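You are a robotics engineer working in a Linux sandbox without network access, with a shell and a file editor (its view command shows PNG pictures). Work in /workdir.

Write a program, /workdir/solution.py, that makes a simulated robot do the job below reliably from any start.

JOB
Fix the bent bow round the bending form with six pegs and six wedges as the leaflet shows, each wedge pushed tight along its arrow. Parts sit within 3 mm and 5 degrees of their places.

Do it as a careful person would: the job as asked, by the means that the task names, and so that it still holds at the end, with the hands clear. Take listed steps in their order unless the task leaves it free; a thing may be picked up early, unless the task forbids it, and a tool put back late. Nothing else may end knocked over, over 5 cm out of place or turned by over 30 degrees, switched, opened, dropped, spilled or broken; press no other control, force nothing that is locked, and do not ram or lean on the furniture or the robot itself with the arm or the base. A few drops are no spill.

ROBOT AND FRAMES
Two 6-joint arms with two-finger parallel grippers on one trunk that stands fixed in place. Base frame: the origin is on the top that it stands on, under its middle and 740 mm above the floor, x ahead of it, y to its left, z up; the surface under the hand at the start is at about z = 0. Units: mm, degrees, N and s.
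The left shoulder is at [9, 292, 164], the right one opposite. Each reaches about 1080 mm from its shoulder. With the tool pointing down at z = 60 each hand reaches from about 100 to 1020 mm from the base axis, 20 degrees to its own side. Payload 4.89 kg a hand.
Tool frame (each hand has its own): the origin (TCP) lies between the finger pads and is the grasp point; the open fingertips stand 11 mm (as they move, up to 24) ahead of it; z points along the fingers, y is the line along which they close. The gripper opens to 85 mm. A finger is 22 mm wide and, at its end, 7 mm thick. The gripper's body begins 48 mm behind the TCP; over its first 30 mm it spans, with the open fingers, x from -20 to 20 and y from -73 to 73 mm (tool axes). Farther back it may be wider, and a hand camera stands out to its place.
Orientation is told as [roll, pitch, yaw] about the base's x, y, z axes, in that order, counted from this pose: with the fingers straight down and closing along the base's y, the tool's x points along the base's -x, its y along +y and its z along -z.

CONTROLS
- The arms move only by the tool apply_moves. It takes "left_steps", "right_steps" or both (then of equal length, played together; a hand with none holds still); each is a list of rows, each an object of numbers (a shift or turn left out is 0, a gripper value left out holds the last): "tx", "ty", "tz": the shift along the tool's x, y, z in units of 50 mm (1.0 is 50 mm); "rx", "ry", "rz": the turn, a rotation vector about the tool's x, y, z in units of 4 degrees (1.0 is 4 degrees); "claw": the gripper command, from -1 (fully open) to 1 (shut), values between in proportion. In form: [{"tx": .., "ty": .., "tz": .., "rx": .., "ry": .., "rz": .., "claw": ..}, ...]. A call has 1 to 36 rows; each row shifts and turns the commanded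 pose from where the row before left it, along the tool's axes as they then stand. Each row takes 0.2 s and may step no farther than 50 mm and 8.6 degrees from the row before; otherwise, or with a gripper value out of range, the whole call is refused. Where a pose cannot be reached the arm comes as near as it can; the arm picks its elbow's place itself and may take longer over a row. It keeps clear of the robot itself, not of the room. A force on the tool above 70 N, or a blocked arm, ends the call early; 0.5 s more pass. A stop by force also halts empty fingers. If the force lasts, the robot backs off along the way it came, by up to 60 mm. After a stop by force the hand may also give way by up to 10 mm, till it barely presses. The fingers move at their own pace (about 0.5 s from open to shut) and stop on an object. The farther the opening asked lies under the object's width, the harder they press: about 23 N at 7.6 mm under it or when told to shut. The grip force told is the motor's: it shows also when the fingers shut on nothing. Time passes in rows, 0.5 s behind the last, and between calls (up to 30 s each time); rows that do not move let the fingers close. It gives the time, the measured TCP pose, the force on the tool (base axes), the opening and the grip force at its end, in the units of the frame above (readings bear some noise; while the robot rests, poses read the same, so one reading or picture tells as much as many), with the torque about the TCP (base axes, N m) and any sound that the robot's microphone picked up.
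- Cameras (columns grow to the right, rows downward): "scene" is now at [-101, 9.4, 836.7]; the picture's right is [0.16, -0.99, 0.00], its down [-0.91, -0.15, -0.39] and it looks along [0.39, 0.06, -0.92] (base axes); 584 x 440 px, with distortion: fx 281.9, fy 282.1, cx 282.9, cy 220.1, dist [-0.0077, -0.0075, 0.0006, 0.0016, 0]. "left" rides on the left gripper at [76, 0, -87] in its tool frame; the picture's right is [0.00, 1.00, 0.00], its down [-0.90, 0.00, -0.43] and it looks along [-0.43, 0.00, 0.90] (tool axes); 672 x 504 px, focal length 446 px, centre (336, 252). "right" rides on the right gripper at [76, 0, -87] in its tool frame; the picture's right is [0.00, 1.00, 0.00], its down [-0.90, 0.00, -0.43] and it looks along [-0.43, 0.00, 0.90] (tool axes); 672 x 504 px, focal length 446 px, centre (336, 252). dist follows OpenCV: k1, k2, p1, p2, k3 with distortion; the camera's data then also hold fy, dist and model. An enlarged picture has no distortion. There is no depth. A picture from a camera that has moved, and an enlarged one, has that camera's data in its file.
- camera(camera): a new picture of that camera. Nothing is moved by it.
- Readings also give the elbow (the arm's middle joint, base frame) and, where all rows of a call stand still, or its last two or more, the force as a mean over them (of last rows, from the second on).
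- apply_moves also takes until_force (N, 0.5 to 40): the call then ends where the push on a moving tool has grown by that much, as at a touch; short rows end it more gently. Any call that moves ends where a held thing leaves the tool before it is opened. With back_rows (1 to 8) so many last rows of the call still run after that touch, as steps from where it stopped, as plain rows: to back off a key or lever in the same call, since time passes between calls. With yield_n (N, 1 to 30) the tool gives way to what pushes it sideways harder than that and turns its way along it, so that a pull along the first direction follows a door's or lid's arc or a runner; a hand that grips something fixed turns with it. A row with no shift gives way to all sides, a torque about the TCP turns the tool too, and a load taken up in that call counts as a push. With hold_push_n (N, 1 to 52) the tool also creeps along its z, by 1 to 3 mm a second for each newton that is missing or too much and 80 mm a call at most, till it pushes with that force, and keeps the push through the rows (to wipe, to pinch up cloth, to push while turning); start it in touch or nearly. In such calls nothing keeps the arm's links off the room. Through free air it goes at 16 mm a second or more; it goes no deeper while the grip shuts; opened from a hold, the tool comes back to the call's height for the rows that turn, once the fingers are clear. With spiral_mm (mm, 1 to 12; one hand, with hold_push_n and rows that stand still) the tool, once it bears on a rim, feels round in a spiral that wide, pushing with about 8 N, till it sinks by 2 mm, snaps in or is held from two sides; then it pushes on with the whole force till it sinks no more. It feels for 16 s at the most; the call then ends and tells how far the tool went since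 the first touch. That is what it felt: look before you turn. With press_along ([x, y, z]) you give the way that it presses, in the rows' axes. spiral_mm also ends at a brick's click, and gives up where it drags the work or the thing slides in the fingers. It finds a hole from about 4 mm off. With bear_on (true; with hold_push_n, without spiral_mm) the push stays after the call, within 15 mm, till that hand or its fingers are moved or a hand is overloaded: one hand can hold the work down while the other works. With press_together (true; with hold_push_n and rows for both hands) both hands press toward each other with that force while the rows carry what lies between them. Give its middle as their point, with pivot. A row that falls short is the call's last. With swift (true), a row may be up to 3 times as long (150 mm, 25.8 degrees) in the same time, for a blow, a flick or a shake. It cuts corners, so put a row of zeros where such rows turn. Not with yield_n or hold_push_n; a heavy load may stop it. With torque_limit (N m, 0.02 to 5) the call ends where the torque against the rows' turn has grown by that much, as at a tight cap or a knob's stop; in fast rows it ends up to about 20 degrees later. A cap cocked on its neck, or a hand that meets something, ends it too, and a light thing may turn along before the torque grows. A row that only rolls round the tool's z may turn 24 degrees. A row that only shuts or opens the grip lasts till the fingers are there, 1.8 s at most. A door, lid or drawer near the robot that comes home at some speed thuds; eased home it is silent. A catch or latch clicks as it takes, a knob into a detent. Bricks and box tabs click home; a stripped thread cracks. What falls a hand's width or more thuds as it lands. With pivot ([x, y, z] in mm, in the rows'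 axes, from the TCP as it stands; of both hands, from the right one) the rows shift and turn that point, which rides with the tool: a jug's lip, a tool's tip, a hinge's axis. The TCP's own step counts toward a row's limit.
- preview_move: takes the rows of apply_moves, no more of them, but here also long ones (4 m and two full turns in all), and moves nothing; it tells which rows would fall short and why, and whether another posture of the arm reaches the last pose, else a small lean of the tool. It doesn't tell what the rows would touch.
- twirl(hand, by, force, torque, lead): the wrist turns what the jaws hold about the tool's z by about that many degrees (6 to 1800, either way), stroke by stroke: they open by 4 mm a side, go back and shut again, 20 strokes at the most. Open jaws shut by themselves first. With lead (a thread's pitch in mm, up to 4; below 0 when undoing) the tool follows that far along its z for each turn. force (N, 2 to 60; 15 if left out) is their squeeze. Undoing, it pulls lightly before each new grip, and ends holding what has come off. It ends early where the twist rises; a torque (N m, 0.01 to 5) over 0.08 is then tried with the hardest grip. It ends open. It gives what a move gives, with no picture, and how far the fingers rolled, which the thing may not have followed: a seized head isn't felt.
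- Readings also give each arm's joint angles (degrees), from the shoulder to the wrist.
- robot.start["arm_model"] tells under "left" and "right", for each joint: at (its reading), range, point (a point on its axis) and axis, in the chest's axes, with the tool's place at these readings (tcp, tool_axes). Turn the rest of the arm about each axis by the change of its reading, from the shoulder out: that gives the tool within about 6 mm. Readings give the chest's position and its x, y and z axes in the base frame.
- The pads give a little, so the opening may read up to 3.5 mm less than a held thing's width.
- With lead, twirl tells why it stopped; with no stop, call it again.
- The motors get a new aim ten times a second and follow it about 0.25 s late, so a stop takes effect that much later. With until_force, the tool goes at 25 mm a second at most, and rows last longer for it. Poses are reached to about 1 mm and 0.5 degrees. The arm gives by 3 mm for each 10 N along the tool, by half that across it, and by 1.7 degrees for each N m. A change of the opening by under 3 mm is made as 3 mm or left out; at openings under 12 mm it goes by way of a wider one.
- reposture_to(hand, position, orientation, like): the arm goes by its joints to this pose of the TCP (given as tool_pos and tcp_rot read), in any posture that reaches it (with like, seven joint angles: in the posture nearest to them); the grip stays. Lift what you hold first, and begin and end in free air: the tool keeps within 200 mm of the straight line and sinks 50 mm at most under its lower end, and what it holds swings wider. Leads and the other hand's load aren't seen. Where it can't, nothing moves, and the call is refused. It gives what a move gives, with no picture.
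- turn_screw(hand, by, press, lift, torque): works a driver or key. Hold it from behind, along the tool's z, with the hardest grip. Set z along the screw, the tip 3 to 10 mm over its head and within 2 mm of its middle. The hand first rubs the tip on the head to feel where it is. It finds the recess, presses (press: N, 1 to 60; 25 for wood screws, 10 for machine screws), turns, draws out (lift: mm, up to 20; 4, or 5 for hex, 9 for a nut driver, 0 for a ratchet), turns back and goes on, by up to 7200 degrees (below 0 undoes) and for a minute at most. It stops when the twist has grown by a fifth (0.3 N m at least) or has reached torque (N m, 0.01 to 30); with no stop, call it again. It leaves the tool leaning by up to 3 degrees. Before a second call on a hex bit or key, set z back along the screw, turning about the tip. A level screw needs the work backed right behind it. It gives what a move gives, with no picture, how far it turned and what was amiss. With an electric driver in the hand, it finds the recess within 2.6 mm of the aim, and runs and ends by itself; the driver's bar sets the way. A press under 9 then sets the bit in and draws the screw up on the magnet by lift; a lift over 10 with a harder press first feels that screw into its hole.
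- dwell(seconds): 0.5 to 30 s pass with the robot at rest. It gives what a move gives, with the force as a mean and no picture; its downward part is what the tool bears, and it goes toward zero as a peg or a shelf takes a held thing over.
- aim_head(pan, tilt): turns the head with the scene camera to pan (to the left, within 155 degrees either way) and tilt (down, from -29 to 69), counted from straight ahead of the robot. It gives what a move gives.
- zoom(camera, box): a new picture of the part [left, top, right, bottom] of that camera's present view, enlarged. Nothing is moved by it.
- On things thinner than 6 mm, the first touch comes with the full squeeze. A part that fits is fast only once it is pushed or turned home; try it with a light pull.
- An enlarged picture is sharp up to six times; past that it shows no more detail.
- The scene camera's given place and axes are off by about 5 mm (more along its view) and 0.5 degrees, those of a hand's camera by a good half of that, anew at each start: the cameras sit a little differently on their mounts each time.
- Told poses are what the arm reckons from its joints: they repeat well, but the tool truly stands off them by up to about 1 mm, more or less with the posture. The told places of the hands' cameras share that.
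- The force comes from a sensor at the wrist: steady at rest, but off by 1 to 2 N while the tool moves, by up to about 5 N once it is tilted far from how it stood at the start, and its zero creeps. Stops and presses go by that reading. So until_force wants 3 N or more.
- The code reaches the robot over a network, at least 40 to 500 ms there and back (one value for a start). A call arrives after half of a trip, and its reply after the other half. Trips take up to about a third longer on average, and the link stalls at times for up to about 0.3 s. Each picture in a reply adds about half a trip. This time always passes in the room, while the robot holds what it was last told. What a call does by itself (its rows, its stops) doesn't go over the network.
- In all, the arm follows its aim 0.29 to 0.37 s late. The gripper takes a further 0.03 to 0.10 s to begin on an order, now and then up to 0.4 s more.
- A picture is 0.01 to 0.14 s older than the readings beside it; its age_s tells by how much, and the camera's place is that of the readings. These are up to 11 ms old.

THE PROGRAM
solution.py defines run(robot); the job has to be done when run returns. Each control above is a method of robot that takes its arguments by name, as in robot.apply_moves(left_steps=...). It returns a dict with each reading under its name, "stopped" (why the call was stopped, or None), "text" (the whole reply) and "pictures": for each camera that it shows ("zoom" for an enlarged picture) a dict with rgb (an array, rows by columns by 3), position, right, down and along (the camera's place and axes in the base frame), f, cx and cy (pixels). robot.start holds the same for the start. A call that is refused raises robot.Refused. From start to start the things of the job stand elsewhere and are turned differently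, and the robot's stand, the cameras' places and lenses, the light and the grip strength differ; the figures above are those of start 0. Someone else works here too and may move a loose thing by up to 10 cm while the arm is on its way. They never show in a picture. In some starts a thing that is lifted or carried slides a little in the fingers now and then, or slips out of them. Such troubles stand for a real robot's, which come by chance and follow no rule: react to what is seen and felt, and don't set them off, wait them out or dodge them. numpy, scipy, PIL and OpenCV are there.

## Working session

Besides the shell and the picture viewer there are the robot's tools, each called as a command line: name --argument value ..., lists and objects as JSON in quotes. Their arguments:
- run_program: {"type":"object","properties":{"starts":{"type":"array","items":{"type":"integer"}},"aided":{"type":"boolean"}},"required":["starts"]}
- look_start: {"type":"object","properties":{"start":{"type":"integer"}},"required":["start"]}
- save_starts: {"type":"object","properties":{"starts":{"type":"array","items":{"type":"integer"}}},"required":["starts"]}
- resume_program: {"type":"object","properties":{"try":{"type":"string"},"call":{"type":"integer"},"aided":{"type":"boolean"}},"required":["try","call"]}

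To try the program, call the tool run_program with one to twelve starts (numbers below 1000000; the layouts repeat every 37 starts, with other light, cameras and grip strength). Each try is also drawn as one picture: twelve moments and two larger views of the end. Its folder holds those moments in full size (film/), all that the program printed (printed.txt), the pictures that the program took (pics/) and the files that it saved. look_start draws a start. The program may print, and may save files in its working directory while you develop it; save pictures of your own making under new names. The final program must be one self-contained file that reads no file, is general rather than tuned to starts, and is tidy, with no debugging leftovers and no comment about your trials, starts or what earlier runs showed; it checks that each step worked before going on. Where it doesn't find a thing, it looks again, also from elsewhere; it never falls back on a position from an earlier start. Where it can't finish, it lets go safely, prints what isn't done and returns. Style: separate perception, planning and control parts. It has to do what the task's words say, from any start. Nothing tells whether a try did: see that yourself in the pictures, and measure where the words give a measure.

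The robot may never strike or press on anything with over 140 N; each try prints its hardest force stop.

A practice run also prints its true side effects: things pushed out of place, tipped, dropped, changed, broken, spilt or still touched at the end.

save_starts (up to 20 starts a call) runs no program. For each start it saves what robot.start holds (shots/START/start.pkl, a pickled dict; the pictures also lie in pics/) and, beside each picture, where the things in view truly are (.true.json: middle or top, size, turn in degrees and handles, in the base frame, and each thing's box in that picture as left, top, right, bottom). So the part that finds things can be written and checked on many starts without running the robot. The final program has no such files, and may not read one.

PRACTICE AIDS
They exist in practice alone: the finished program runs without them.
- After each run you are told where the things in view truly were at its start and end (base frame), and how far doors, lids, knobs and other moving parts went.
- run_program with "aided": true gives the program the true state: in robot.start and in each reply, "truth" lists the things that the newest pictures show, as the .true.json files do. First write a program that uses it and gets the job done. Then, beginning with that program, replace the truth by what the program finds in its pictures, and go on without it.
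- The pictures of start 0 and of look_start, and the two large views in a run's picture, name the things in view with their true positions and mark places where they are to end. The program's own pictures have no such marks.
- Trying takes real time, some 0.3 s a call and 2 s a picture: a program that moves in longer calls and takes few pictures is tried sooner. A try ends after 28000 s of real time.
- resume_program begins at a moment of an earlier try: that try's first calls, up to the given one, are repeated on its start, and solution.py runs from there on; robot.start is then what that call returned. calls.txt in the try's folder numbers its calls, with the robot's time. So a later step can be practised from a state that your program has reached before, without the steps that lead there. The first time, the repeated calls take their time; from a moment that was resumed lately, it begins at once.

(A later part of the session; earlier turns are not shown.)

```bash
cd /workdir && cp -r src /tmp/src_ctx11 && cat build.sh && wc -l src/*.py && grep -n "def drags" -A45 src/30_planning.py
```

```text
#!/bin/bash
# build.sh [tail]  -> solution.py
cd /workdir; cat src/*.py $@ > solution.py; python3 -m py_compile solution.py
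    42 src/00_head.py
   426 src/10_geometry.py
   212 src/20_perception.py
   117 src/22_board.py
   244 src/24_bench.py
    60 src/26_close.py
   426 src/30_planning.py
   160 src/40_control.py
   615 src/50_job.py
  2302 total
313:    def drags(self, part, goals):
314-        """Moves that slide a part under the shut fingers to where a grip is free."""
315-        bench = self.bench
316-        beside = bench.room()[1:] + bench.things(part)
317-        part_grips = joined(each for _, each in ways_on(part.posture, goals))
318-        presses = sorted(((arm, *take) for arm in self.arms
319-                          for take in self.takes(arm, part, pressing_grips(part.posture))),
320-                         key=lambda press: press[-1])
321-        ground, deepest = bench.grounded(part.centre)[2], overlap(part.shape, part.pose, beside) + 1
322-        for length, way in itertools.product(range(12, 61, 12), circle(np.arange(0, 360, 30))):
323-            steps = np.array([shift(*way * far) for far in range(4, length + 1, 4)])
324-            there, beyond = Part(part.posture, steps[-1] @ part.spot), way * (length + 15)
325-            if (presses and bench.on_table(part.centre + beyond)
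326-                    and bench.grounded(part.centre + beyond)[2] == ground
327-                    and all(overlap(part.shape, pose, beside) < deepest for pose in steps @ part.pose)
328-                    and any(any(self.takes(arm, there, part_grips, but=part, least=3))
329-                            for arm in self.arms)):
330-                for arm, grip, take, _ in presses:
331-                    if clearance(arm, steps @ take, hand_points(0),
332-                                 beside + self.robot(arm)).min() > 0.5:
333-                        yield Move(arm, part, grip, take, there.pose, True)
334-
335-    def moves(self, shape, goals, busy_arm):
336-        """The moves that bring a part of this shape on toward its place, the best first.
337-
338-        `goals` are pairs of a grip and the poses that it can bring the part to. What
339-        lies on the board comes first, then what needs no regrasp; dragging comes last.
340-        """
341-        for on_board in (True, False):
342-            parts = [part for part in self.bench.all_of(shape)
343-                     if self.bench.on_board(part.centre) == on_board]
344-            for rank in range(4):
345-                options = joined(self.options(part, goals, *way) for part in parts
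346-                                 for way in ways_on(part.posture, goals)[rank:rank + 1])
347-                options.sort(key=lambda option: option[0] + 40 * (option[1].arm is not busy_arm))
348-                yield from (move for _, move in options
349-                            if not self.is_spent(move) and self.can_give(move))
350-            for part in parts:
351-                yield from itertools.filterfalse(self.is_spent, self.drags(part, goals))
352-
353-
354-def ways_on(posture, goals):
355-    """How a part can get on from a posture, the best way first: straight to its place,
356-    parked in a better posture, or parked as it lies where it is easier to take."""
357-    straight = [] if posture.turning else [grip for grip, _ in goals]
358-    return [(None, straight), *posture.turning, (posture, posture.shifting)]
```

```bash
cd /workdir && cat src/00_head.py src/10_geometry.py
```

```text
"""Wedge a bent bow round a bending form.

The leaflet's steps are: lay the bow round the form, set the six pegs, drive
the three wedges on the left and then the three on the right.

The file has five parts:
  geometry    the shapes of the parts and of the hand, and the ways to hold a part
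  perception  finds the board and the parts by fitting their shapes to pictures
  planning    the arms' reach, clear routes and the choice of part, arm and grip
  control     the hands and the cameras
  the job     the steps; each is checked, and taken up again if it has not worked

Lengths are in mm, angles in degrees, forces in N; a pose is a 4 x 4 matrix.
"""

import contextlib
import itertools
from collections import namedtuple

import cv2
import numpy as np
from scipy import ndimage
from scipy.optimize import least_squares
from scipy.spatial.transform import Rotation


class Trouble(Exception):
    """A step did not work out; it may be tried again."""


class NoWay(Trouble):
    """A pose cannot be reached from here."""


class Lost(Trouble):
    """A part is not where it should be, and has to be looked for near `place`."""

    def __init__(self, shape, place, what):
        super().__init__(f"the {shape.name} {what}")
        self.shape, self.place = shape, place


# =============================================================================
# Geometry: poses, the shapes of the parts and the ways to hold them
# =============================================================================

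def shift(x=0.0, y=0.0, z=0.0):
    pose = np.eye(4)
    pose[:3, 3] = x, y, z
    return pose


def turn(x=0.0, y=0.0, z=0.0):
    """The pose for a rotation vector."""
    pose = np.eye(4)
    pose[:3, :3] = Rotation.from_rotvec([x, y, z], degrees=True).as_matrix()
    return pose


def step_pose(six):
    """The pose for three shifts and a rotation vector."""
    return shift(*six[:3]) @ turn(*six[3:])


def level(x, y, z, yaw):
    """An upright pose."""
    return shift(x, y, z) @ turn(z=yaw)


def inverse(pose):
    return np.linalg.inv(pose)


def carry(pose, points):
    """Points of a pose's own frame, in the frame that the pose is given in."""
    return np.asarray(points, float) @ pose[:3, :3].T + pose[:3, 3]


def place_of(pose):
    return pose[:3, 3]


def yaw_of(pose):
    return np.degrees(np.arctan2(pose[1, 0], pose[0, 0]))


def tilt_of(pose):
    """The angle between a pose's z axis and the vertical, up or down."""
    return np.degrees(np.arccos(min(1.0, abs(pose[2, 2]))))


def rotation_of(pose):
    return Rotation.from_matrix(pose[:3, :3]).as_rotvec(degrees=True)


def apart(a, b):
    """The distance between two poses as seen from above."""
    return np.linalg.norm(a[:2, 3] - b[:2, 3])


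def difference(a, b):
    """The distance and the angle between two poses."""
    between = inverse(a) @ b
    return np.linalg.norm(place_of(between)), np.linalg.norm(rotation_of(between))


def wrap(angle):
    return (angle + 180.0) % 360.0 - 180.0


def unit(vectors):
    return vectors / np.maximum(np.linalg.norm(vectors, axis=-1, keepdims=True), 1e-9)


def circle(angles):
    """Level unit vectors."""
    angles = np.radians(angles)
    return np.stack([np.cos(angles), np.sin(angles), np.zeros_like(angles)], -1)


def lattice(xs, ys, zs):
    """All points with these coordinates."""
    return np.stack(np.meshgrid(xs, ys, zs, indexing="ij"), -1).reshape(-1, 3).astype(float)


def oblong(low, high):
    return np.array([(low[0], low[1]), (high[0], low[1]), (high[0], high[1]), (low[0], high[1])])


def outward_normals(outline):
    sides = unit(np.roll(outline, -1, 0) - outline)
    return np.c_[sides[:, 1], -sides[:, 0], np.zeros(len(sides))]


class Solid:
    """A convex prism, as the planes of its faces. The arms keep `margin` off it."""

    def __init__(self, pose, outline, bottom, top, margin=0.0):
        outline = np.asarray(outline, float)[:, :2]
        outward = outward_normals(outline)
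        self.normals = np.vstack([outward, (0, 0, 1), (0, 0, -1)]) @ pose[:3, :3].T
        self.offsets = (np.r_[(outward[:, :2] * outline).sum(1), top, -bottom]
                        + self.normals @ place_of(pose))
        self.top = max(carry(pose, np.c_[outline, np.full(len(outline), z)])[:, 2].max()
                       for z in (bottom, top))
        self.margin = margin

    def distance(self, points):
        return (points @ self.normals.T - self.offsets).max(-1)

    def blocks(self, eye, points, grown):
        """Which points it hides from the eye, when grown by so much."""
        slopes = (points - eye) @ self.normals.T + 1e-9
        meets = (self.offsets + grown - self.normals @ eye) / slopes
        enters = np.where(slopes < 0, meets, 0.0).max(-1)
        return enters < np.where(slopes > 0, meets, 1.0).min(-1).clip(max=1.0)


class Rod:
    """A link of the robot: a capsule, or one for each pose of a track."""

    top, margin = np.inf, 0.0

    def __init__(self, start, end, radius):
        self.start, self.end, self.radius = np.asarray(start), np.asarray(end), radius

    def distance(self, points):
        axis = (self.end - self.start)[..., None, :]
        offsets = points - self.start[..., None, :]
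        share = ((offsets * axis).sum(-1) / (axis * axis).sum(-1)).clip(0, 1)
        return np.linalg.norm(offsets - share[..., None] * axis, axis=-1) - self.radius

    def blocks(self, eye, points, grown):
        """Which points it hides from the eye, when grown by so much."""
        sight, axis = unit(points - eye), self.end - self.start
        start, axis = (vector - (vector * sight).sum(-1, keepdims=True) * sight
                       for vector in (self.start - eye, axis))
        share = (-(start * axis).sum(-1) / ((axis * axis).sum(-1) + 1e-9)).clip(0, 1)
        depth = ((self.start + share[..., None] * (self.end - self.start) - eye) * sight).sum(-1)
        depth = depth.clip(0, np.linalg.norm(points - eye, axis=-1))
        return self.distance(eye + sight * depth[..., None]) < grown


class Shape:
    """An upright prism with chamfered rims, as points along its edges.

    Each point has the direction of its edge and the normals of the two faces
    that meet there. The origin lies at half height.
    """

    def __init__(self, name, outline, height, chamfer, spacing, pieces=None):
        outline = np.array(outline, float)[:, :2]
        self.name, self.height, self.pieces = name, height, pieces or [outline]
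        outward = outward_normals(outline)
        before = np.roll(outward, 1, 0)
        mitre = (outward + before) / (1 + (outward * before).sum(1, keepdims=True))
        up = np.tile([0.0, 0.0, 1.0], (len(outline), 1))
        corners = np.c_[outline, np.zeros(len(outline))]
        wall = up * (height / 2 - chamfer)
        edges = [(corners - wall, corners + wall, before, outward)]
        for sense in (1, -1):
            bevel = unit(outward + sense * up)
            rim = corners - chamfer * mitre + sense * up * height / 2
            for ring, face in ((rim, sense * up), (corners + sense * wall, outward)):
                edges.append((ring, np.roll(ring, -1, 0), face, bevel))
        samples = []
        for start, end, one, other in zip(*(np.vstack(part) for part in zip(*edges))):
            count = max(1, round(np.linalg.norm(end - start) / spacing))
            for share in (np.arange(count) + 0.5) / count:
                samples.append((start + share * (end - start), unit(end - start), one, other))
        self.points, self.tangents, self.faces, self.other_faces = map(np.array, zip(*samples))
        self.sharp = (self.faces * self.other_faces).sum(1) < 0.8
        self.centre = (self.points.min(0) + self.points.max(0)) / 2
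        self.sparse = self.points[np.unique(np.round(self.points / 9), axis=0,
                                            return_index=True)[1]]

    def edges(self, pose, eye, creases=False):
        """Points on the outline (or the creases) seen from eye, and the way out across it."""
        points = carry(pose, self.points)
        axes = pose[:3, :3].T
        sight = unit(points - eye)
        one, other = self.faces @ axes, self.other_faces @ axes
        sees_one, sees_other = (one * sight).sum(1) < 0, (other * sight).sum(1) < 0
        chosen = (sees_one & sees_other & self.sharp) if creases else (sees_one != sees_other)
        points, facing = points[chosen], (one + other)[chosen]
        across = np.cross(self.tangents[chosen] @ axes, sight[chosen])
        plain = np.linalg.norm(across, axis=1) > 0.25
        across = unit(across) * np.sign((across * facing).sum(1, keepdims=True))
        return points[plain], across[plain]

    def solids(self, pose, margin=0.0):
        return [Solid(pose, piece, -self.height / 2, self.height / 2, margin)
                for piece in self.pieces]


# ---- the parts
# The bow and the board have their origin at the centre of the arc and x toward
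# the crown; the wedge has x toward its thin end.

BOW_INNER, BOW_OUTER, BOW_LEG = 100.2, 114.2, 95.0
BOW_MIDDLE = (BOW_INNER + BOW_OUTER) / 2
WEDGE_LENGTH, WEDGE_THICK, WEDGE_THIN = 60.0, 18.0, 4.0
WEDGE_TAPER = np.degrees(np.arctan((WEDGE_THICK - WEDGE_THIN) / 2 / WEDGE_LENGTH))
PEG_RADIUS = 8.0


def u_line(radius, leg, step=10):
    """A half circle with a straight leg at each end."""
    arc = circle(np.arange(-90, 91, step))[:, :2] * radius
    return np.vstack([(-leg, -radius), arc, (-leg, radius)])


def bow_shape():
    outline = np.vstack([u_line(BOW_OUTER, BOW_LEG), u_line(BOW_INNER, BOW_LEG)[::-1]])
    outer, inner = u_line(BOW_OUTER, BOW_LEG, 15), u_line(BOW_INNER, BOW_LEG, 15)
    pieces = list(np.stack([outer[:-1], outer[1:], inner[1:], inner[:-1]], 1))
    return Shape("bow", outline, 20.0, 0.6, 7.0, pieces)


BOW = bow_shape()
WEDGE = Shape("wedge", [(-30, -9), (30, -2), (30, 2), (-30, 9)], 22.0, 0.5, 2.5)
PEG = Shape("peg", circle(np.arange(0, 360, 15)) * PEG_RADIUS, 68.0, 1.5, 3.0,
            [circle(np.arange(0, 360, 30)) * PEG_RADIUS * 1.03])
BLOCK = Shape("peg block", oblong((-72.5, -47.5), (72.5, 47.5)), 26.0, 1.5, 6.0)
LEAFLET = Shape("leaflet", oblong((-150, -210), (150, 210)), 3.0, 0.5, 12.0)
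ARROW_HEAD = Shape("arrow", [(0, -5), (11.8, 0), (0, 5)], 0.1, 0.01, 0.8)

BLOCK_SLOTS = lattice((-50, 0, 50), (-25, 25), [6.0])  # where the pegs' feet stand

# ---- the board

BOARD_TOP, FORM_TOP, HOLE_DEPTH = 30.0, 54.0, 25.0
BOARD_OUTLINE, FORM_OUTLINE = oblong((-123, -170), (161, 170)), u_line(100.0, 90.0, 15)
HOLE_RADIUS, SCREW_RADIUS, HOLE_OFFSET = 7.9, 4.4, 18.7
SCREWS = np.vstack([lattice((-110.2, 148.2), (-157.8, 157.8), [BOARD_TOP + 0.6]),
                    lattice([-50], (-50, 50), [FORM_TOP + 0.6]), [(50, 0, FORM_TOP + 0.6)]])
BOW_SEAT = shift(z=BOARD_TOP + BOW.height / 2)
DRAWN_ADVANCE = 26.1  # how far past its peg the leaflet draws a wedge's tip

WedgeState = namedtuple("WedgeState", "advance gap swing")


class Station:
    """One hole of the board with its arrow.

    The frame lies on the board at the bow's outer face with x along the arrow;
    the hole is on the side that `side` (1 left, -1 right) gives for -y.
    """

    def __init__(self, name, side, angle, down_leg=0.0):
        self.name, self.side, self.on_leg = name, side, down_leg > 0
        self.lean = 15.0 if angle < 45 else 0.0  # of the hand, off the leaflet behind the crown
        self.frame = (turn(z=side * angle) @ shift(BOW_OUTER, side * down_leg, BOARD_TOP)
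                      @ turn(z=side * 90))
        self.hole = carry(self.frame, (0, -side * HOLE_OFFSET, 0))
        self.peg = shift(*self.hole) @ shift(z=PEG.height / 2 - HOLE_DEPTH)
        self.drawn = WedgeState(DRAWN_ADVANCE, 0.0, 0.0 if self.on_leg else -1.4)
        along, out = (13.4, 37.6) if self.on_leg else (12.9, 38.1)
        self.arrow = self.frame @ level(along, -side * out, 0.1, side * self.drawn.swing)

    def wedge_at(self, advance, gap, swing):
        """A wedge's pose, its tip `advance` past the peg and `gap` off the bow,
        its thick end swung out by `swing`."""
        return (self.frame @ shift(advance, -self.side * gap, WEDGE.height / 2)
                @ turn(z=self.side * (swing + WEDGE_TAPER))
                @ shift(-WEDGE_LENGTH / 2, -self.side * WEDGE_THIN / 2))

    def state_of(self, wedge):
        local = inverse(self.frame) @ wedge
        x, y, _ = carry(local, (WEDGE_LENGTH / 2, self.side * WEDGE_THIN / 2, 0))
        return WedgeState(x, -self.side * y, self.side * yaw_of(local) - WEDGE_TAPER)


# On each side the crown comes first, to seat the bow, and the leg before the
# shoulder, whose wedge would lie in its way.
STATIONS = [Station(f"{word} {name}", side, *where)
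            for word, side in (("left", 1), ("right", -1))
            for name, where in (("crown", (21.4,)), ("leg", (90.0, 58.4)), ("shoulder", (71.4,)))]
HOLES = np.array([station.hole for station in STATIONS]) - (0, 0, 1.0)

# ---- the hand, in its tool frame

FINGERS_DOWN = turn(y=180)
FINGERTIP, FINGER_HALF_WIDTH, PAD_DEPTH, FULL_OPENING = 24.0, 11.0, 8.0, 85.0
PAD = shift(z=FINGERTIP - PAD_DEPTH)  # the part of the pads that holds
HAND_CAMERA = shift(76, 0, -87) @ turn(y=-25.4) @ turn(z=90)
CAMERA_BOXES = [((20, -28, -122), (100, 28, -80)), ((-57, -28, -125), (-20, 28, -80))]


def hand_down(x, y, z, yaw):
    """A tool pose with the fingers straight down; the camera looks on toward `yaw`."""
    return level(x, y, z, yaw) @ FINGERS_DOWN


def gripper_boxes(opening):
    """The gripper as boxes (low corner, high corner)."""
    tip, half = np.interp(opening, (20, 40, 60, 85), (FINGERTIP, 22.5, 19, 11)), opening / 2
    widest = np.interp(opening, (0, 60), (65, 73))
    one_side = [((-11, half, tip - 6), (11, half + 7, tip)),
                ((-11, half, tip - 24), (11, half + 14, tip - 6)),
                ((-11, half, tip - 40), (11, half + 20, tip - 24)),
                ((-16, half, tip - 65), (16, min(half + 42, widest), tip - 40)),
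                ((-20, 0, -85), (20, widest, max(-48, tip - 65)))]
    return one_side + [((a[0], -b[1], a[2]), (b[0], -a[1], b[2])) for a, b in one_side]


def gripper_solids(tool, opening):
    return [Solid(tool, oblong(low, high), low[2], high[2]) for low, high in gripper_boxes(opening)]


# ---- how parts rest, and how they can be held

Grip = namedtuple("Grip", "pose opening width")
Posture = namedtuple("Posture", "shape rest alike shifting turning", defaults=((), ()))
Posture.__doc__ = """A way to rest: the pose over the spot, and the turns that leave it looking
the same. With the `shifting` grips it can be put elsewhere as it lies. `turning` has pairs of
another posture and the grips that lead to it; the posture that the part is used in has none.
Grips are given in the spot's frame."""


def grips(x, y, low, heading, leans, width, room=7.0):
    """Grips at (x, y) that close across `heading`, their lowest corner at `low`.

    The wrist leans toward the heading. Each comes with the camera on either side.
    """
    found = []
    for lean, flip in itertools.product(leans, (180, 0)):
        cos, sin, _ = circle(abs(lean))
        pad = level(x, y, low + PAD_DEPTH * cos + FINGER_HALF_WIDTH * sin, heading)
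        found.append(Grip(pad @ turn(y=lean) @ turn(z=flip) @ FINGERS_DOWN @ inverse(PAD),
                          width + 2 * room, width))
    return found


def joined(lists):
    return list(itertools.chain.from_iterable(lists))


def bow_grips(angle, leans=(0,), down_leg=0.0):
    """Grips across the bow, so far round from its crown."""
    x, y, _ = circle(angle) * BOW_MIDDLE
    return grips(x - down_leg, y, 3.0, angle + 90, leans, BOW_OUTER - BOW_INNER, 9.0)


def wedge_grips(x, face, leans=(0,), low=4.0, room=7.0):
    """Grips with one pad flat on a face; the other bears on its rear edge."""
    rear = max(x - FINGER_HALF_WIDTH, -WEDGE_LENGTH / 2)
    slope = np.tan(np.radians(WEDGE_TAPER))
    return grips(x, -face * (x - rear) * slope, low, -face * WEDGE_TAPER, leans,
                 (WEDGE_THICK + WEDGE_THIN) / 2 - 2 * rear * slope, room)


def end_grips(length, low=2.0):
    """Grips from end to end, for what lies along a wall. Wide-open fingers are shorter."""
    upright = joined(grips(0, (front + rear) / 2, low, 90 + np.degrees((front - rear) / length),
                           [0], length, 6)
                     for front, rear in itertools.product((0, 8, -8), repeat=2))
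    leaned = grips(0, 0, low, 90, (25, -25, 45, -45), length, 6)
    return [grip._replace(pose=grip.pose @ shift(z=5)) for grip in upright + leaned]


def pressing_grips(posture):
    """The shut fingers on top of a small part."""
    points = carry(posture.rest, posture.shape.points)
    for x in np.array([0, -0.4, 0.4]) * points[:, 0].max():
        under = points[np.abs(points[:, :2] - (x, 0)).max(1) < FINGER_HALF_WIDTH + 1, 2]
        if len(under):
            yield from (Grip(hand_down(x, 0, under.max() + FINGERTIP, yaw), 0, 0)
                        for yaw in range(0, 360, 30))


LEANS = (0, 20, -20, 40, -40)
BOW_FLAT = Posture(BOW, shift(z=10), (0,), joined(
    [bow_grips(angle, LEANS[:3]) for angle in (0, 30, -30, 60, -60, 85, -85)]
    + [bow_grips(angle, LEANS[:3], 25) for angle in (90, -90)]))
PEG_UPRIGHT = Posture(PEG, shift(z=34), range(0, 180, 30), grips(0, 0, 50, 0, LEANS, 16))
PEG_LYING = Posture(PEG, shift(z=8) @ turn(y=90), (0, 180),
                    joined(grips(x, 0, 2, 0, LEANS[:3], 16) for x in (0, 26)) + end_grips(68),
                    [(PEG_UPRIGHT,
                      joined(grips(x, 0, 2, 0, (45, 55), 16, 10) for x in (16, 24, 2)))])
WEDGE_UPRIGHT = Posture(WEDGE, shift(z=11), (0,), end_grips(WEDGE_LENGTH) + joined(
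    wedge_grips(x, face, LEANS, low) for x in (-12, -26, 4) for face, low in ((1, 4), (-1, 10))))
WEDGE_ON_END = Posture(WEDGE, shift(z=30) @ turn(y=-90), (0, 180),
                       grips(0, 0, 20, 90, LEANS[:3], 22),
                       [(WEDGE_UPRIGHT, grips(-5, 0, 12, 0, (-45,), 15, 9))])
WEDGE_ON_SIDE = Posture(WEDGE, shift(z=5.46) @ turn(y=WEDGE_TAPER) @ turn(x=90), (0,),
                        joined(grips(x, 0, 2, 0, LEANS[:3], 22) for x in (-8, -28, 12))
                        + end_grips(WEDGE_LENGTH, low=-1),
                        [(WEDGE_ON_END, joined(grips(x, 0, 2, 0, (50, 40), 22) for x in (-6, 4)))])
WEDGE_ON_TIP = Posture(WEDGE, shift(z=30) @ turn(y=90), (0, 180), grips(0, 0, 30, 90, [0], 22),
                       [(WEDGE_UPRIGHT, grips(5.5, 0, 33, 0, (45, 35, 55), 17)),
                        (WEDGE_ON_SIDE, grips(0, 9.5, 30, 90, (40, 30), 22))])
BLOCK_FLAT = Posture(BLOCK, shift(z=13), (0, 180))
LEAFLET_LEANING = Posture(LEAFLET, shift(z=132) @ turn(y=-60), (0,))

POSTURES = {BOW: [BOW_FLAT], PEG: [PEG_UPRIGHT, PEG_LYING], BLOCK: [BLOCK_FLAT],
            WEDGE: [WEDGE_UPRIGHT, WEDGE_ON_SIDE, WEDGE_ON_END, WEDGE_ON_TIP],
            LEAFLET: [LEAFLET_LEANING]}


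class Part:
    """A thing at rest. `spot` is the frame on the surface under it."""

    def __init__(self, posture, spot):
        self.posture, self.spot, self.shape = posture, spot, posture.shape
        self.pose = spot @ posture.rest
        self.solids = self.shape.solids(self.pose, margin=1.5)

    @property
    def centre(self):
        return carry(self.pose, self.shape.centre)

    def is_like(self, other):
        return self.posture is other.posture and apart(self.spot, other.spot) < 12


def resting(posture, pose):
    """The part that is at a pose in a posture."""
    return Part(posture, pose @ inverse(posture.rest))


def leaning(shape, pose):
    """A part at any pose, in the posture that this is nearest to."""
    alike = [pose @ turn(z=roll) @ turn(x=flip) for flip in (0, 180)
             for roll in (range(0, 360, 3) if shape is PEG else [0])]
    return resting(*max(itertools.product(POSTURES[shape], alike),
                        key=lambda pair: pair[1][2, :3] @ pair[0].rest[2, :3]))
```

```bash
cd /workdir && cat src/30_planning.py src/40_control.py
```

```text
# =============================================================================
# Planning: the arms' reach, clear routes and choices of grip
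# =============================================================================

TRUNK = [Rod((0, 0, 0), (-65, 0, 330), 27), Rod((-65, 0, 330), (-110, 0, 900), 27),
         Solid(shift(), circle(np.arange(0, 360, 30)) * 58, 0, 40),
         Solid(shift(), oblong((-130, -35), (35, 35)), 0, 90),
         Solid(shift(), oblong((-130, -34), (77, 34)), 88, 106)]
MOST_TWIST = 172.0


class Arm:
    """One arm's geometry. All of its methods take tool poses, one or a stack."""

    def __init__(self, model, chest):
        base, shoulder, _, elbow, wrist, bend, flange = np.array(model["point"]) + chest
        across, along = np.array(model["axis"])[[1, 6]]
        self.base, self.side = base, np.sign(base[1])
        self.shoulder_offset = abs((shoulder - base) @ across)
        self.wrist_offset = abs((bend - base) @ across)
        self.upper_arm = np.linalg.norm(np.cross(elbow - shoulder, across))
        self.forearm = np.linalg.norm(np.cross(wrist - elbow, across))
        self.wrist_link = np.linalg.norm(np.cross(flange - bend, along))
        self.hand = abs((model["tcp"] + chest - bend) @ along)

    def posture(self, tools):
        """Whether poses are in reach, the hand's turn, and where the joints are."""
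        centre = tools[..., :3, 3] - self.hand * tools[..., :3, 2]
        out = centre - self.base
        radius = np.hypot(out[..., 0], out[..., 1])
        heading = np.degrees(np.arctan2(out[..., 1], out[..., 0])
                             + self.side * np.arcsin(np.minimum(1, self.wrist_offset / radius)))
        ahead, left = circle(heading), circle(heading + 90)
        link = unit(np.cross(tools[..., :3, 2], left))
        twist = np.degrees(np.arctan2(-(link * tools[..., :3, 1]).sum(-1),
                                      -(link * tools[..., :3, 0]).sum(-1)))
        bend = centre - self.wrist_link * link
        forward, up = ((bend - self.base) * ahead).sum(-1), bend[..., 2] - self.base[2]
        span = np.hypot(forward, up)
        rise = np.arctan2(up, forward) + np.arccos(np.clip(
            (self.upper_arm ** 2 + span ** 2 - self.forearm ** 2) / (2 * self.upper_arm * span),
            -1, 1))
        upper = self.upper_arm * (np.cos(rise)[..., None] * ahead
                                  + np.sin(rise)[..., None] * (0, 0, 1))
        inward = -self.side * left
        shoulder = self.base + self.shoulder_offset * inward
        reached = ((radius > self.wrist_offset + 25) & (np.abs(twist) < MOST_TWIST)
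                   & (span > 148) & (span < self.upper_arm + self.forearm - 15))
        return reached, heading + twist, (shoulder, shoulder + upper, self.base + upper,
                                          bend - self.wrist_offset * inward, bend, centre)

    def links(self, tools):
        """The arm as rods, from its base out. The wrist's housings end in caps."""
        joints = self.posture(tools)[2]
        base = np.broadcast_to(self.base, joints[0].shape)
        chain = (base * (1, 1, 0), base, *joints, tools[..., :3, 3] - 100 * tools[..., :3, 2])
        radii, caps = (76, 70, 60, 62, 48, 48, 48, 48), (0, 0, 0, 0, 0, 25, 25, 25)
        return [Rod(start + cap * unit(start - end), end, radius)
                for start, end, radius, cap in zip(chain, chain[1:], radii, caps)]

    def as_obstacles(self, tool):
        return self.links(tool) + [Solid(tool, oblong((-57, -73), (100, 73)), -125, FINGERTIP)]

    def coordinates(self, tool):
        """A pose as place, lean and yaw, the yaw counted on the way the wrist turns."""
        axis = np.cross((0, 0, -1.0), tool[:3, 2])
        lean = unit(axis) * np.degrees(np.arctan2(np.linalg.norm(axis), -tool[2, 2]))
        yaw = yaw_of(inverse(turn(*lean)) @ tool @ FINGERS_DOWN)
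        wound = self.posture(tool)[1]
        return np.r_[place_of(tool), lean[:2], wound + wrap(yaw - wound)]


def track_through(stops, pace, turn_pace):
    """The poses on straight lines between stops, which are given as coordinates."""
    rows = []
    for a, b in zip(stops, stops[1:]):
        turning = np.linalg.norm((b - a)[3:5]) + abs(b[5] - a[5])
        count = np.ceil(max(np.linalg.norm((b - a)[:3]) / pace, turning / turn_pace, 1))
        rows.extend(np.linspace(a, b, int(count) + 1)[1:])
    rows, track = np.array(rows), np.tile(np.eye(4), (len(rows), 1, 1))
    lean = Rotation.from_rotvec(rows[:, [3, 4, 5]] * (1, 1, 0), degrees=True)
    yaw = Rotation.from_rotvec(rows[:, [3, 4, 5]] * (0, 0, 1), degrees=True)
    track[:, :3, :3], track[:, :3, 3] = (lean * yaw).as_matrix(), rows[:, :3]
    return track @ FINGERS_DOWN


def hand_points(opening, load=None):
    """Points on the hand, and on a part that it holds, in the tool frame."""
    clouds = [] if load is None else [carry(load.pose, load.shape.sparse)]
    for low, high in gripper_boxes(opening) + CAMERA_BOXES:
        spacing = 8 if low[2] > -20 else 22
        points = lattice(*(np.linspace(a, b, int(np.ceil((b - a) / spacing)) + 1)
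                           for a, b in zip(low, high)))
        clouds.append(points[(np.isclose(points, low) | np.isclose(points, high)).sum(1) >= 2])
    return np.vstack(clouds)


def clearance(arm, tools, body, obstacles):
    """For each pose, how far the hand and arm stay from the obstacles and each other."""
    links = arm.links(tools)
    points = body @ tools[:, :3, :3].transpose(0, 2, 1) + tools[:, None, :3, 3]
    shares = np.linspace(0, 1, 5)[:, None, None]
    beads = np.concatenate([rod.start + shares * (rod.end - rod.start) for rod in links[2:]])
    points = np.concatenate([beads.transpose(1, 0, 2), points], axis=1)
    radii = np.r_[np.repeat([rod.radius for rod in links[2:]], len(shares)), np.zeros(len(body))]
    beyond_forearm = slice(3 * len(shares), None)
    gaps = np.full(points.shape[:2], np.inf)
    for rod in links[:3]:
        gaps[:, beyond_forearm] = np.minimum(gaps[:, beyond_forearm],
                                             rod.distance(points[:, beyond_forearm]))
    for obstacle in obstacles:
        low = points[..., 2] - radii < obstacle.top + 30
        gaps[low] = np.minimum(gaps[low], obstacle.distance(points[low]) - obstacle.margin)
    return np.where(arm.posture(tools)[0], (gaps - radii).min(1), -np.inf)


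def detours(arm, start, goal):
    """Lists of stops that lead from one pose to another, the likeliest first.

    They go straight, or up and over, or up and on an arc round the arm's base.
    """
    a, b = arm.coordinates(start), arm.coordinates(goal)
    yield [a, b]
    first, last = (np.degrees(np.arctan2(*(end[:3] - arm.base)[1::-1])) for end in (a, b))
    headings = np.linspace(first, last, 2 + int(abs(last - first) // 25))
    for z in np.arange(min(a[2], b[2]), max(420, a[2] + 1, b[2] + 1), 45):
        over_a, over_b = (np.r_[end[:2], max(z, end[2]), end[3:]] for end in (a, b))
        yield [a, over_a, over_b, b]
        for radius in (400, 320, 500, 600):
            arc = np.linspace(a, b, len(headings))
            arc[:, :3] = arm.base * (1, 1, 0) + radius * circle(headings) + (0, 0, z)
            yield [a, over_a, *arc, over_b, b]


def clear_routes(arm, start, goal, body, obstacles):
    """Routes that keep well off the obstacles, or as far off as their ends do."""
    ends = np.array([start, goal])
    at_ends = np.nan_to_num(clearance(arm, ends, body, obstacles), neginf=0.0)
    tight = []
    for stops in detours(arm, start, goal):
        track = track_through(stops, 16, 6)
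        if np.abs(np.diff(arm.posture(track)[1])).max(initial=0) > 90:
            continue
        away = np.linalg.norm(track[:, None, :3, 3] - ends[:, :3, 3], axis=2)
        allowed = (at_ends - 1 + 0.2 * np.maximum(away - 60, 0)).min(1)
        gaps = clearance(arm, track, body, obstacles)
        if (gaps >= np.minimum(allowed, 14)).all():
            yield stops
        elif (gaps >= np.minimum(allowed, 4)).all():
            tight.append(stops)
    yield from tight


def roundabout_routes(arm, start, goal, body, obstacles, last_start):
    """Clear routes, and then those by way of where the hand came from or of open space."""
    yield from clear_routes(arm, start, goal, body, obstacles)
    hubs = np.array([last_start] + [hand_down(*(arm.base + 380 * circle(heading))[:2], 330, heading)
                                    for heading in (-45 * arm.side, 45 * arm.side)])
    for hub in hubs[clearance(arm, hubs, body, obstacles) > 4]:
        for there in itertools.islice(clear_routes(arm, start, hub, body, obstacles), 1):
            for onward in itertools.islice(clear_routes(arm, hub, goal, body, obstacles), 1):
                yield there + onward[1:]


def way_out(tool):
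    """The poses by which a hand leaves a grip: up between the jaws, then back along them."""
    closing = tool[:3, 1]
    lifted = shift(*30 * unit((0, 0, 1) - closing * closing[2])) @ tool
    return [lifted, lifted @ shift(z=-55)]


def way_in(arm, tool):
    """The way out of a grip, backward, as a track."""
    stops = [arm.coordinates(pose) for pose in way_out(tool)[::-1] + [tool]]
    return np.concatenate([[way_out(tool)[-1]], track_through(stops, 15, 6)])


def rest_pose(arm):
    """Where a hand waits: off to its own side."""
    x, y, _ = arm.base + 380 * circle(arm.side * 140)
    return hand_down(x, y, 340, arm.side * 120)


def robot_beside(resting_arm):
    """What stands in the way of the other arm."""
    return TRUNK + resting_arm.as_obstacles(rest_pose(resting_arm))


def share_in_view(arm, tool, points, robot):
    """How many of the points the camera of a shut hand would see."""
    camera = tool @ HAND_CAMERA
    x, y, depth = carry(inverse(camera), points).T
    seen = (np.abs(x) < 0.7 * depth) & (np.abs(y) < 0.52 * depth)
    for solid in gripper_solids(tool, 0) + arm.links(tool) + robot:
        seen &= ~solid.blocks(place_of(camera), points, 1.0)
    return seen.mean()


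def overlooks(arm, points, robot, others, room=15):
    """Poses for looking down on some points, with the share of them in view; the best first."""
    centre = points.mean(0)
    facing = np.degrees(np.arctan2(*(centre - arm.base)[1::-1]))
    poses = np.array([hand_down(*(centre - circle(facing + yaw) * back * z)[:2], z, facing + yaw)
                      for yaw in (0, 30, -30, 60, -60, 90, -90, 135, -135, 180)
                      for z in (235, 290) for back in (0.2, 0.5, 0.8)])
    poses = poses[clearance(arm, poses, hand_points(0), robot + others) > room]
    return sorted(((pose, share_in_view(arm, pose, points, robot)) for pose in poses),
                  key=lambda pair: -round(pair[1], 1))


# ---- choosing a grip

Load = namedtuple("Load", "shape pose")
Load.__doc__ = "A part in the hand, with its pose in the tool frame."
Move = namedtuple("Move", "arm part grip take target parked")
Move.__doc__ = """Taking a part with the tool at `take` and bringing it to the pose `target`.
That is its place on the board, unless it is only `parked` there. With a grip of no width,
the part is not lifted but dragged."""


class Planner:
    """Chooses which part to take, with which arm and by which grip.

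    The grips and parking places of the moves in `spent` are not offered again.
    """

    def __init__(self, bench, arms, spent):
        self.bench, self.arms, self.spent = bench, arms, spent

    def robot(self, arm):
        """The rest of the robot, while an arm is at work."""
        return robot_beside(self.arms[arm is self.arms[0]])

    def is_spent(self, move):
        return any(old.arm is move.arm and max(difference(old.take, move.take)) < 6
                   or old.parked and max(difference(old.target, move.target)) < 6
                   for old in self.spent)

    def takes(self, arm, part, part_grips, but=None, least=0.5):
        """The grips that are free, each with its tool pose and a cost."""
        others = self.bench.room()[1:] + self.bench.things(but or part) + self.robot(arm)
        under = [other for other in others if other.top < part.spot[2, 3] + 1]
        beside = [other for other in others if other not in under]
        for grip, yaw in itertools.product(part_grips, part.posture.alike):
            tool = part.spot @ turn(z=yaw) @ grip.pose
            body = hand_points(grip.opening)
            if clearance(arm, tool[None], body, [self.bench.top] + under)[0] > 1:
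                gap = clearance(arm, way_in(arm, tool), body, beside).min()
                if gap > least:
                    yield grip, tool, 12 * max(0, 10 - gap) + 2 * tilt_of(tool) + grip.width

    def can_give(self, move):
        """Whether the hand can bring the part of a move to its target."""
        load = Load(move.part.shape, inverse(move.take) @ move.part.pose)
        way = way_in(move.arm, move.target @ inverse(load.pose))
        robot = self.robot(move.arm)
        things, room = self.bench.things(move.part), self.bench.room() + robot
        strays = joined(part.solids for part in self.bench.loose if part is not move.part)
        beside_target = room + things if move.parked else room
        empty, laden = hand_points(move.grip.opening), hand_points(move.grip.width, load)
        lifting = clearance(move.arm, way_in(move.arm, move.take), laden, robot)
        return (lifting.min() > min(1, lifting[-1] - 1)
                and overlap(move.part.shape, move.target, strays) < 3
                and clearance(move.arm, way, empty, beside_target).min() > 1
                and clearance(move.arm, way[:1], laden, room + things)[0] > 1
                and any(clear_routes(move.arm, way_out(move.take)[-1], way[0], laden,
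                                     room + things)))

    def free_poses(self, part, posture):
        """Where a part could be put down: a wedge on the form, the rest on the table."""
        bench, yaws = self.bench, np.arange(0, 360, 30)
        if part.shape is WEDGE:
            yield from (bench.board @ level(0, 0, FORM_TOP, yaw) @ posture.rest for yaw in yaws)
            return
        spots = bench.spots(40).reshape(-1, 3)
        spots = spots[np.argsort(np.linalg.norm(spots - place_of(part.spot), axis=1))]
        others = bench.room()[1:] + bench.things(part) + joined(map(self.robot, self.arms))
        room, used = 25 if part.shape is BOW else 80, []
        for spot in spots[:400]:
            if all(np.linalg.norm(spot - other) > 100 for other in used):
                for pose in (level(*spot, yaw) @ posture.rest for yaw in yaws):
                    points = carry(pose, part.shape.sparse)
                    if (bench.on_table(points, room).all()
                            and all(other.distance(points).min() > room for other in others)):
                        used.append(spot)
                        yield pose

    def parking(self, part, posture, final_grips):
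        """Poses to put a part down in, from which it can be taken on with ease."""
        onward = joined(each for _, each in posture.turning) or final_grips[:2]
        usable = (pose for pose in self.free_poses(part, posture) if any(
            any(self.takes(arm, resting(posture, pose), onward, but=part, least=5))
            for arm in self.arms))
        return [pose @ turn(x=flip) for pose in itertools.islice(usable, 36) for flip in (0, 180)]

    def options(self, part, goals, parked, part_grips):
        """Moves by some grips, each with a cost; `parked` is the posture to park in, if any."""
        final_grips = [grip for grip, _ in goals]
        free = [(arm, *take) for arm in self.arms for take in self.takes(arm, part, part_grips)]
        targets = self.parking(part, parked, final_grips) if free and parked else []
        for arm, grip, take, cost in free:
            cost += 0.3 * np.linalg.norm(place_of(part.spot) - arm.base)
            if not parked:
                rank = [each is grip for each in final_grips].index(True)
                targets, cost = goals[rank][1], cost + 25 * rank
            for target in targets:
                give = target @ inverse(part.pose) @ take
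                if give[2, 2] < -0.4 and max(difference(target, part.pose)) > 10:
                    turning = abs(arm.posture(give)[1] - arm.posture(take)[1])
                    yield (cost + 0.1 * turning + 0.1 * apart(give, take),
                           Move(arm, part, grip, take, target, bool(parked)))

    def drags(self, part, goals):
        """Moves that slide a part under the shut fingers to where a grip is free."""
        bench = self.bench
        beside = bench.room()[1:] + bench.things(part)
        part_grips = joined(each for _, each in ways_on(part.posture, goals))
        presses = sorted(((arm, *take) for arm in self.arms
                          for take in self.takes(arm, part, pressing_grips(part.posture))),
                         key=lambda press: press[-1])
        ground, deepest = bench.grounded(part.centre)[2], overlap(part.shape, part.pose, beside) + 1
        for length, way in itertools.product(range(12, 61, 12), circle(np.arange(0, 360, 30))):
            steps = np.array([shift(*way * far) for far in range(4, length + 1, 4)])
            there, beyond = Part(part.posture, steps[-1] @ part.spot), way * (length + 15)
            if (presses and bench.on_table(part.centre + beyond)
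                    and bench.grounded(part.centre + beyond)[2] == ground
                    and all(overlap(part.shape, pose, beside) < deepest for pose in steps @ part.pose)
                    and any(any(self.takes(arm, there, part_grips, but=part, least=3))
                            for arm in self.arms)):
                for arm, grip, take, _ in presses:
                    if clearance(arm, steps @ take, hand_points(0),
                                 beside + self.robot(arm)).min() > 0.5:
                        yield Move(arm, part, grip, take, there.pose, True)

    def moves(self, shape, goals, busy_arm):
        """The moves that bring a part of this shape on toward its place, the best first.

        `goals` are pairs of a grip and the poses that it can bring the part to. What
        lies on the board comes first, then what needs no regrasp; dragging comes last.
        """
        for on_board in (True, False):
            parts = [part for part in self.bench.all_of(shape)
                     if self.bench.on_board(part.centre) == on_board]
            for rank in range(4):
                options = joined(self.options(part, goals, *way) for part in parts
                                 for way in ways_on(part.posture, goals)[rank:rank + 1])
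                options.sort(key=lambda option: option[0] + 40 * (option[1].arm is not busy_arm))
                yield from (move for _, move in options
                            if not self.is_spent(move) and self.can_give(move))
            for part in parts:
                yield from itertools.filterfalse(self.is_spent, self.drags(part, goals))


def ways_on(posture, goals):
    """How a part can get on from a posture, the best way first: straight to its place,
    parked in a better posture, or parked as it lies where it is easier to take."""
    straight = [] if posture.turning else [grip for grip, _ in goals]
    return [(None, straight), *posture.turning, (posture, posture.shifting)]


def bow_goals(board):
    """The bow is laid down forward of its seat, leaving room for the inner finger."""
    return [(grip, [board @ shift(x=26 + abs(angle) / 5) @ BOW_SEAT])
            for angle in (0, 15, -15, 30, -30) for grip in bow_grips(angle)]


def peg_goals(board, station):
    """A peg is held from above and may go into its hole at any turn."""
    targets = [board @ station.peg @ turn(z=yaw) for yaw in range(0, 360, 30)]
    return [(grip, targets) for grip in PEG_UPRIGHT.shifting[:2]]


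def wedge_path(station):
    """The states that a wedge goes through from where it is put down.

    It starts swung out, with room for a finger between it and the bow.
    """
    if station.on_leg:
        states = (0, 2.0, 21), (8, 1.0, 10), (14, 0.8, 4), (20, 0.5, 0), (24, 0.3, 0)
    else:
        states = (1, 1.8, 18), (10, 0.7, 10), (16, 0.3, 5), (21, 0.2, 1), (24, 0.8, -2)
    return [WedgeState(*state) for state in states]


def on_path(station, advance):
    """The state on a wedge's path that has this advance."""
    advances, gaps, swings = np.transpose(wedge_path(station))
    return WedgeState(advance, np.interp(advance, advances, gaps),
                      np.interp(advance, advances, swings))


def can_push(station, state):
    """Whether a wedge lies so that a push takes it between its peg and the bow."""
    _, gap, swing = on_path(station, state.advance)
    return -8 < state.advance < 35 and abs(state.gap - gap) < 4 and abs(state.swing - swing) < 11


def wedge_goals(board, station):
    """A wedge is held by its thick end and put down at the start of its path."""
    target = board @ station.wedge_at(*wedge_path(station)[0])
    return [(wedge_grips(-29, station.side, [station.lean], low=7)[0], [target])]


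def behind_wedge(station, state):
    """The shut hand at a wedge's thick end, in the board's frame."""
    outward = -station.side * (7 if station.on_leg else 5)
    lean = np.interp(state.advance, (10, 21), (station.lean, 0))
    top_edge = station.wedge_at(*state) @ shift(-WEDGE_LENGTH / 2, outward, WEDGE.height / 2)
    return (top_edge @ turn(y=lean) @ shift(-FINGER_HALF_WIDTH, 0, FINGERTIP + 5 - WEDGE.height)
            @ turn(x=180))


def on_wedge(station, state):
    """The shut hand on top of a wedge's thick end, in the board's frame."""
    return (station.wedge_at(*state) @ shift(4 - WEDGE_LENGTH / 2, 0, WEDGE.height / 2 + FINGERTIP)
            @ turn(x=180))


def pushing_track(station, state):
    """The shut hand's poses that take a wedge from a state to the end of its path."""
    first = behind_wedge(station, on_path(station, state.advance))
    rear = carry(inverse(first) @ station.wedge_at(*state), WEDGE.sparse)[:, 0].min()
    onward = [each for each in wedge_path(station) if each.advance > state.advance + 2]
    return [first @ shift(x=rear - FINGER_HALF_WIDTH - room) for room in (4, 0)] + [
        behind_wedge(station, each) for each in onward]

# =============================================================================
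# Control: the hands and the cameras
# =============================================================================

MOST_ROWS, ROW_SHIFT, ROW_TURN = 36, 50.0, 4.0
STILL = {"tx": 0.0}
FELL_SHORT = "fell short"


class Link:
    """The robot with its latest readings."""

    def __init__(self, robot):
        self.robot, self.reading = robot, robot.start


class Head:
    """The scene camera."""

    def __init__(self, link):
        self.link, self.mount, self.colour = link, np.eye(4), np.zeros(3)
        self.whole = View(link.robot.start["pictures"]["scene"], self.mount)

    def aim(self, pan, tilt):
        self.link.reading = self.link.robot.aim_head(pan=pan, tilt=tilt)
        self.whole = View(self.link.robot.camera(camera="scene")["pictures"]["scene"], self.mount)

    def look(self, centre=None, reach=None):
        """A view of all, or of what lies within `reach` of `centre`."""
        box = np.r_[0, 0, self.whole.size - 1]
        if centre is not None:
            corners = self.whole.pixels(centre + lattice((-reach, reach), (-reach, reach), [0]))
            box = np.r_[corners.min(0), corners.max(0)].clip(0, np.tile(box[2:], 2))
        reply = self.link.robot.zoom(camera="scene", box=[int(edge) for edge in box])
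        return View(reply["pictures"]["zoom"], self.mount).balance(self.colour)


class Hand:
    """One arm with its gripper and its camera."""

    def __init__(self, link, name):
        self.link, self.name = link, name
        start = link.robot.start
        self.arm = Arm(start["arm_model"][name], np.array(start["chest position"]))
        self.mount, self.colour = np.eye(4), np.zeros(3)
        self.partner = None  # the other hand
        self.board = None  # where this arm's own reckoning has the board
        self.load = None
        self.taken = None  # the move by which the load was picked up
        self.last_start = self.pose  # where its last journey began

    def _read(self, key):
        return self.link.reading[f"{self.name}_{key}"]

    @property
    def pose(self):
        angles = Rotation.from_euler("xyz", self._read("tcp_rot"), degrees=True)
        return shift(*self._read("tool_pos")) @ turn(*angles.as_rotvec(degrees=True)) @ FINGERS_DOWN

    @property
    def opening(self):
        return self._read("gripper_width")

    @property
    def force(self):
        return np.array(self._read("ft_force"))

    def rest_of_robot(self):
        return TRUNK + self.partner.arm.as_obstacles(self.partner.pose)

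    def look(self, robot_hides=True):
        """A view from the hand's camera."""
        picture = self.link.robot.camera(camera=self.name)["pictures"][self.name]
        robot = (gripper_solids(self.pose, self.opening) + self.arm.links(self.pose)
                 + self.rest_of_robot())
        return View(picture, self.mount, robot if robot_hides else []).balance(self.colour)

    def _rows(self, track):
        """The rows that lead from the present pose along a track."""
        steps = inverse(np.concatenate([[self.pose], track[:-1]])) @ track
        return [dict(zip(("tx", "ty", "tz", "rx", "ry", "rz"),
                         np.r_[place_of(step) / ROW_SHIFT, rotation_of(step) / ROW_TURN].tolist()))
                for step in steps]

    def _play(self, rows, **options):
        """Play rows. Returns why they were stopped, if they were."""
        self.link.reading = self.link.robot.apply_moves(**{f"{self.name}_steps": rows}, **options)
        stopped = self.link.reading["stopped"]
        if self.load and (self.opening < 3 or "left the tool" in (stopped or "")):
            (shape, held), self.load = self.load, None
            raise Lost(shape, carry(self.pose @ held, shape.centre), "slipped from the hand")
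        return stopped

    def _trace(self, track, opening=None, **options):
        """Go along a track. Returns why it ended early, if it did."""
        for first in range(0, len(track), MOST_ROWS - 1):
            piece = track[first:first + MOST_ROWS - 1]
            rows = self._rows(piece) + [STILL]
            if opening is not None and first == 0:
                rows[0]["claw"] = claw_for(opening)
            allowed = 8 + 0.015 * difference(self.pose, piece[-1])[0]
            stopped = self._play(rows, **options)
            if stopped or difference(self.pose, piece[-1])[0] > allowed:
                return stopped or FELL_SHORT
        return None

    def reaches(self, track):
        """Whether the robot finds every pose of a track in reach."""
        picked = np.unique(np.linspace(0, len(track) - 1, MOST_ROWS).round().astype(int))
        reply = self.link.robot.preview_move(**{f"{self.name}_steps": self._rows(track[picked])})
        return "fall short" not in reply["text"]

    def follow(self, stops, pace, opening=None, touch=None):
        """Go through stops at `pace` mm a row, or till a push of `touch` N is felt.

        Tells whether it ended at such a touch. Any other stop is trouble, and the arm
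        then goes back the way that it came.
        """
        origin, track = self.pose, track_through(stops, pace, 8.0)
        options = {} if touch is None else {"until_force": touch}
        stopped = self._trace(track, opening, **options)
        if stopped == FELL_SHORT and max(difference(self.pose, track[-1])) < 25:
            rest = track_through([self.arm.coordinates(self.pose), stops[-1]], pace, 8.0)
            stopped = self._trace(rest, **options)
        if stopped and "as was asked" not in stopped:
            come = np.argmin([sum(difference(self.pose, pose)) for pose in track])
            self._trace(np.concatenate([[origin], track[:come]])[::-1])
            raise (NoWay if stopped == FELL_SHORT else Trouble)(f"the {self.name} hand {stopped}")
        return bool(stopped)

    def move(self, *goals, pace=20.0, opening=None, touch=None):
        """Go straight from pose to pose."""
        stops = [self.arm.coordinates(pose) for pose in (self.pose, *goals)]
        return self.follow(stops, pace, opening, touch)

    def move_exactly(self, goal, pace):
        """Go to a pose, and make up for what is then still missing."""
        self.move(goal, pace=pace)
        distance, angle = difference(self.pose, goal)
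        if distance > 1.0 or angle > 0.6:
            self.move(goal)

    def press(self, force, slide=(0.0, 0.0), **options):
        """Push along the fingers, and then slide so far along the tool's x and y."""
        count = max(5, round(np.hypot(*slide) / 3))
        row = dict(zip(("tx", "ty"), (np.array(slide) / count / ROW_SHIFT).tolist()))
        self._play([STILL] * 5 + [row] * count, hold_push_n=force, **options)

    def set_opening(self, opening):
        self._play([{"claw": claw_for(opening)}, STILL])

    def release(self, opening):
        self.load = None
        self.set_opening(opening)


def claw_for(opening):
    return float(np.clip(1 - 2 * opening / FULL_OPENING, -1, 1))
```

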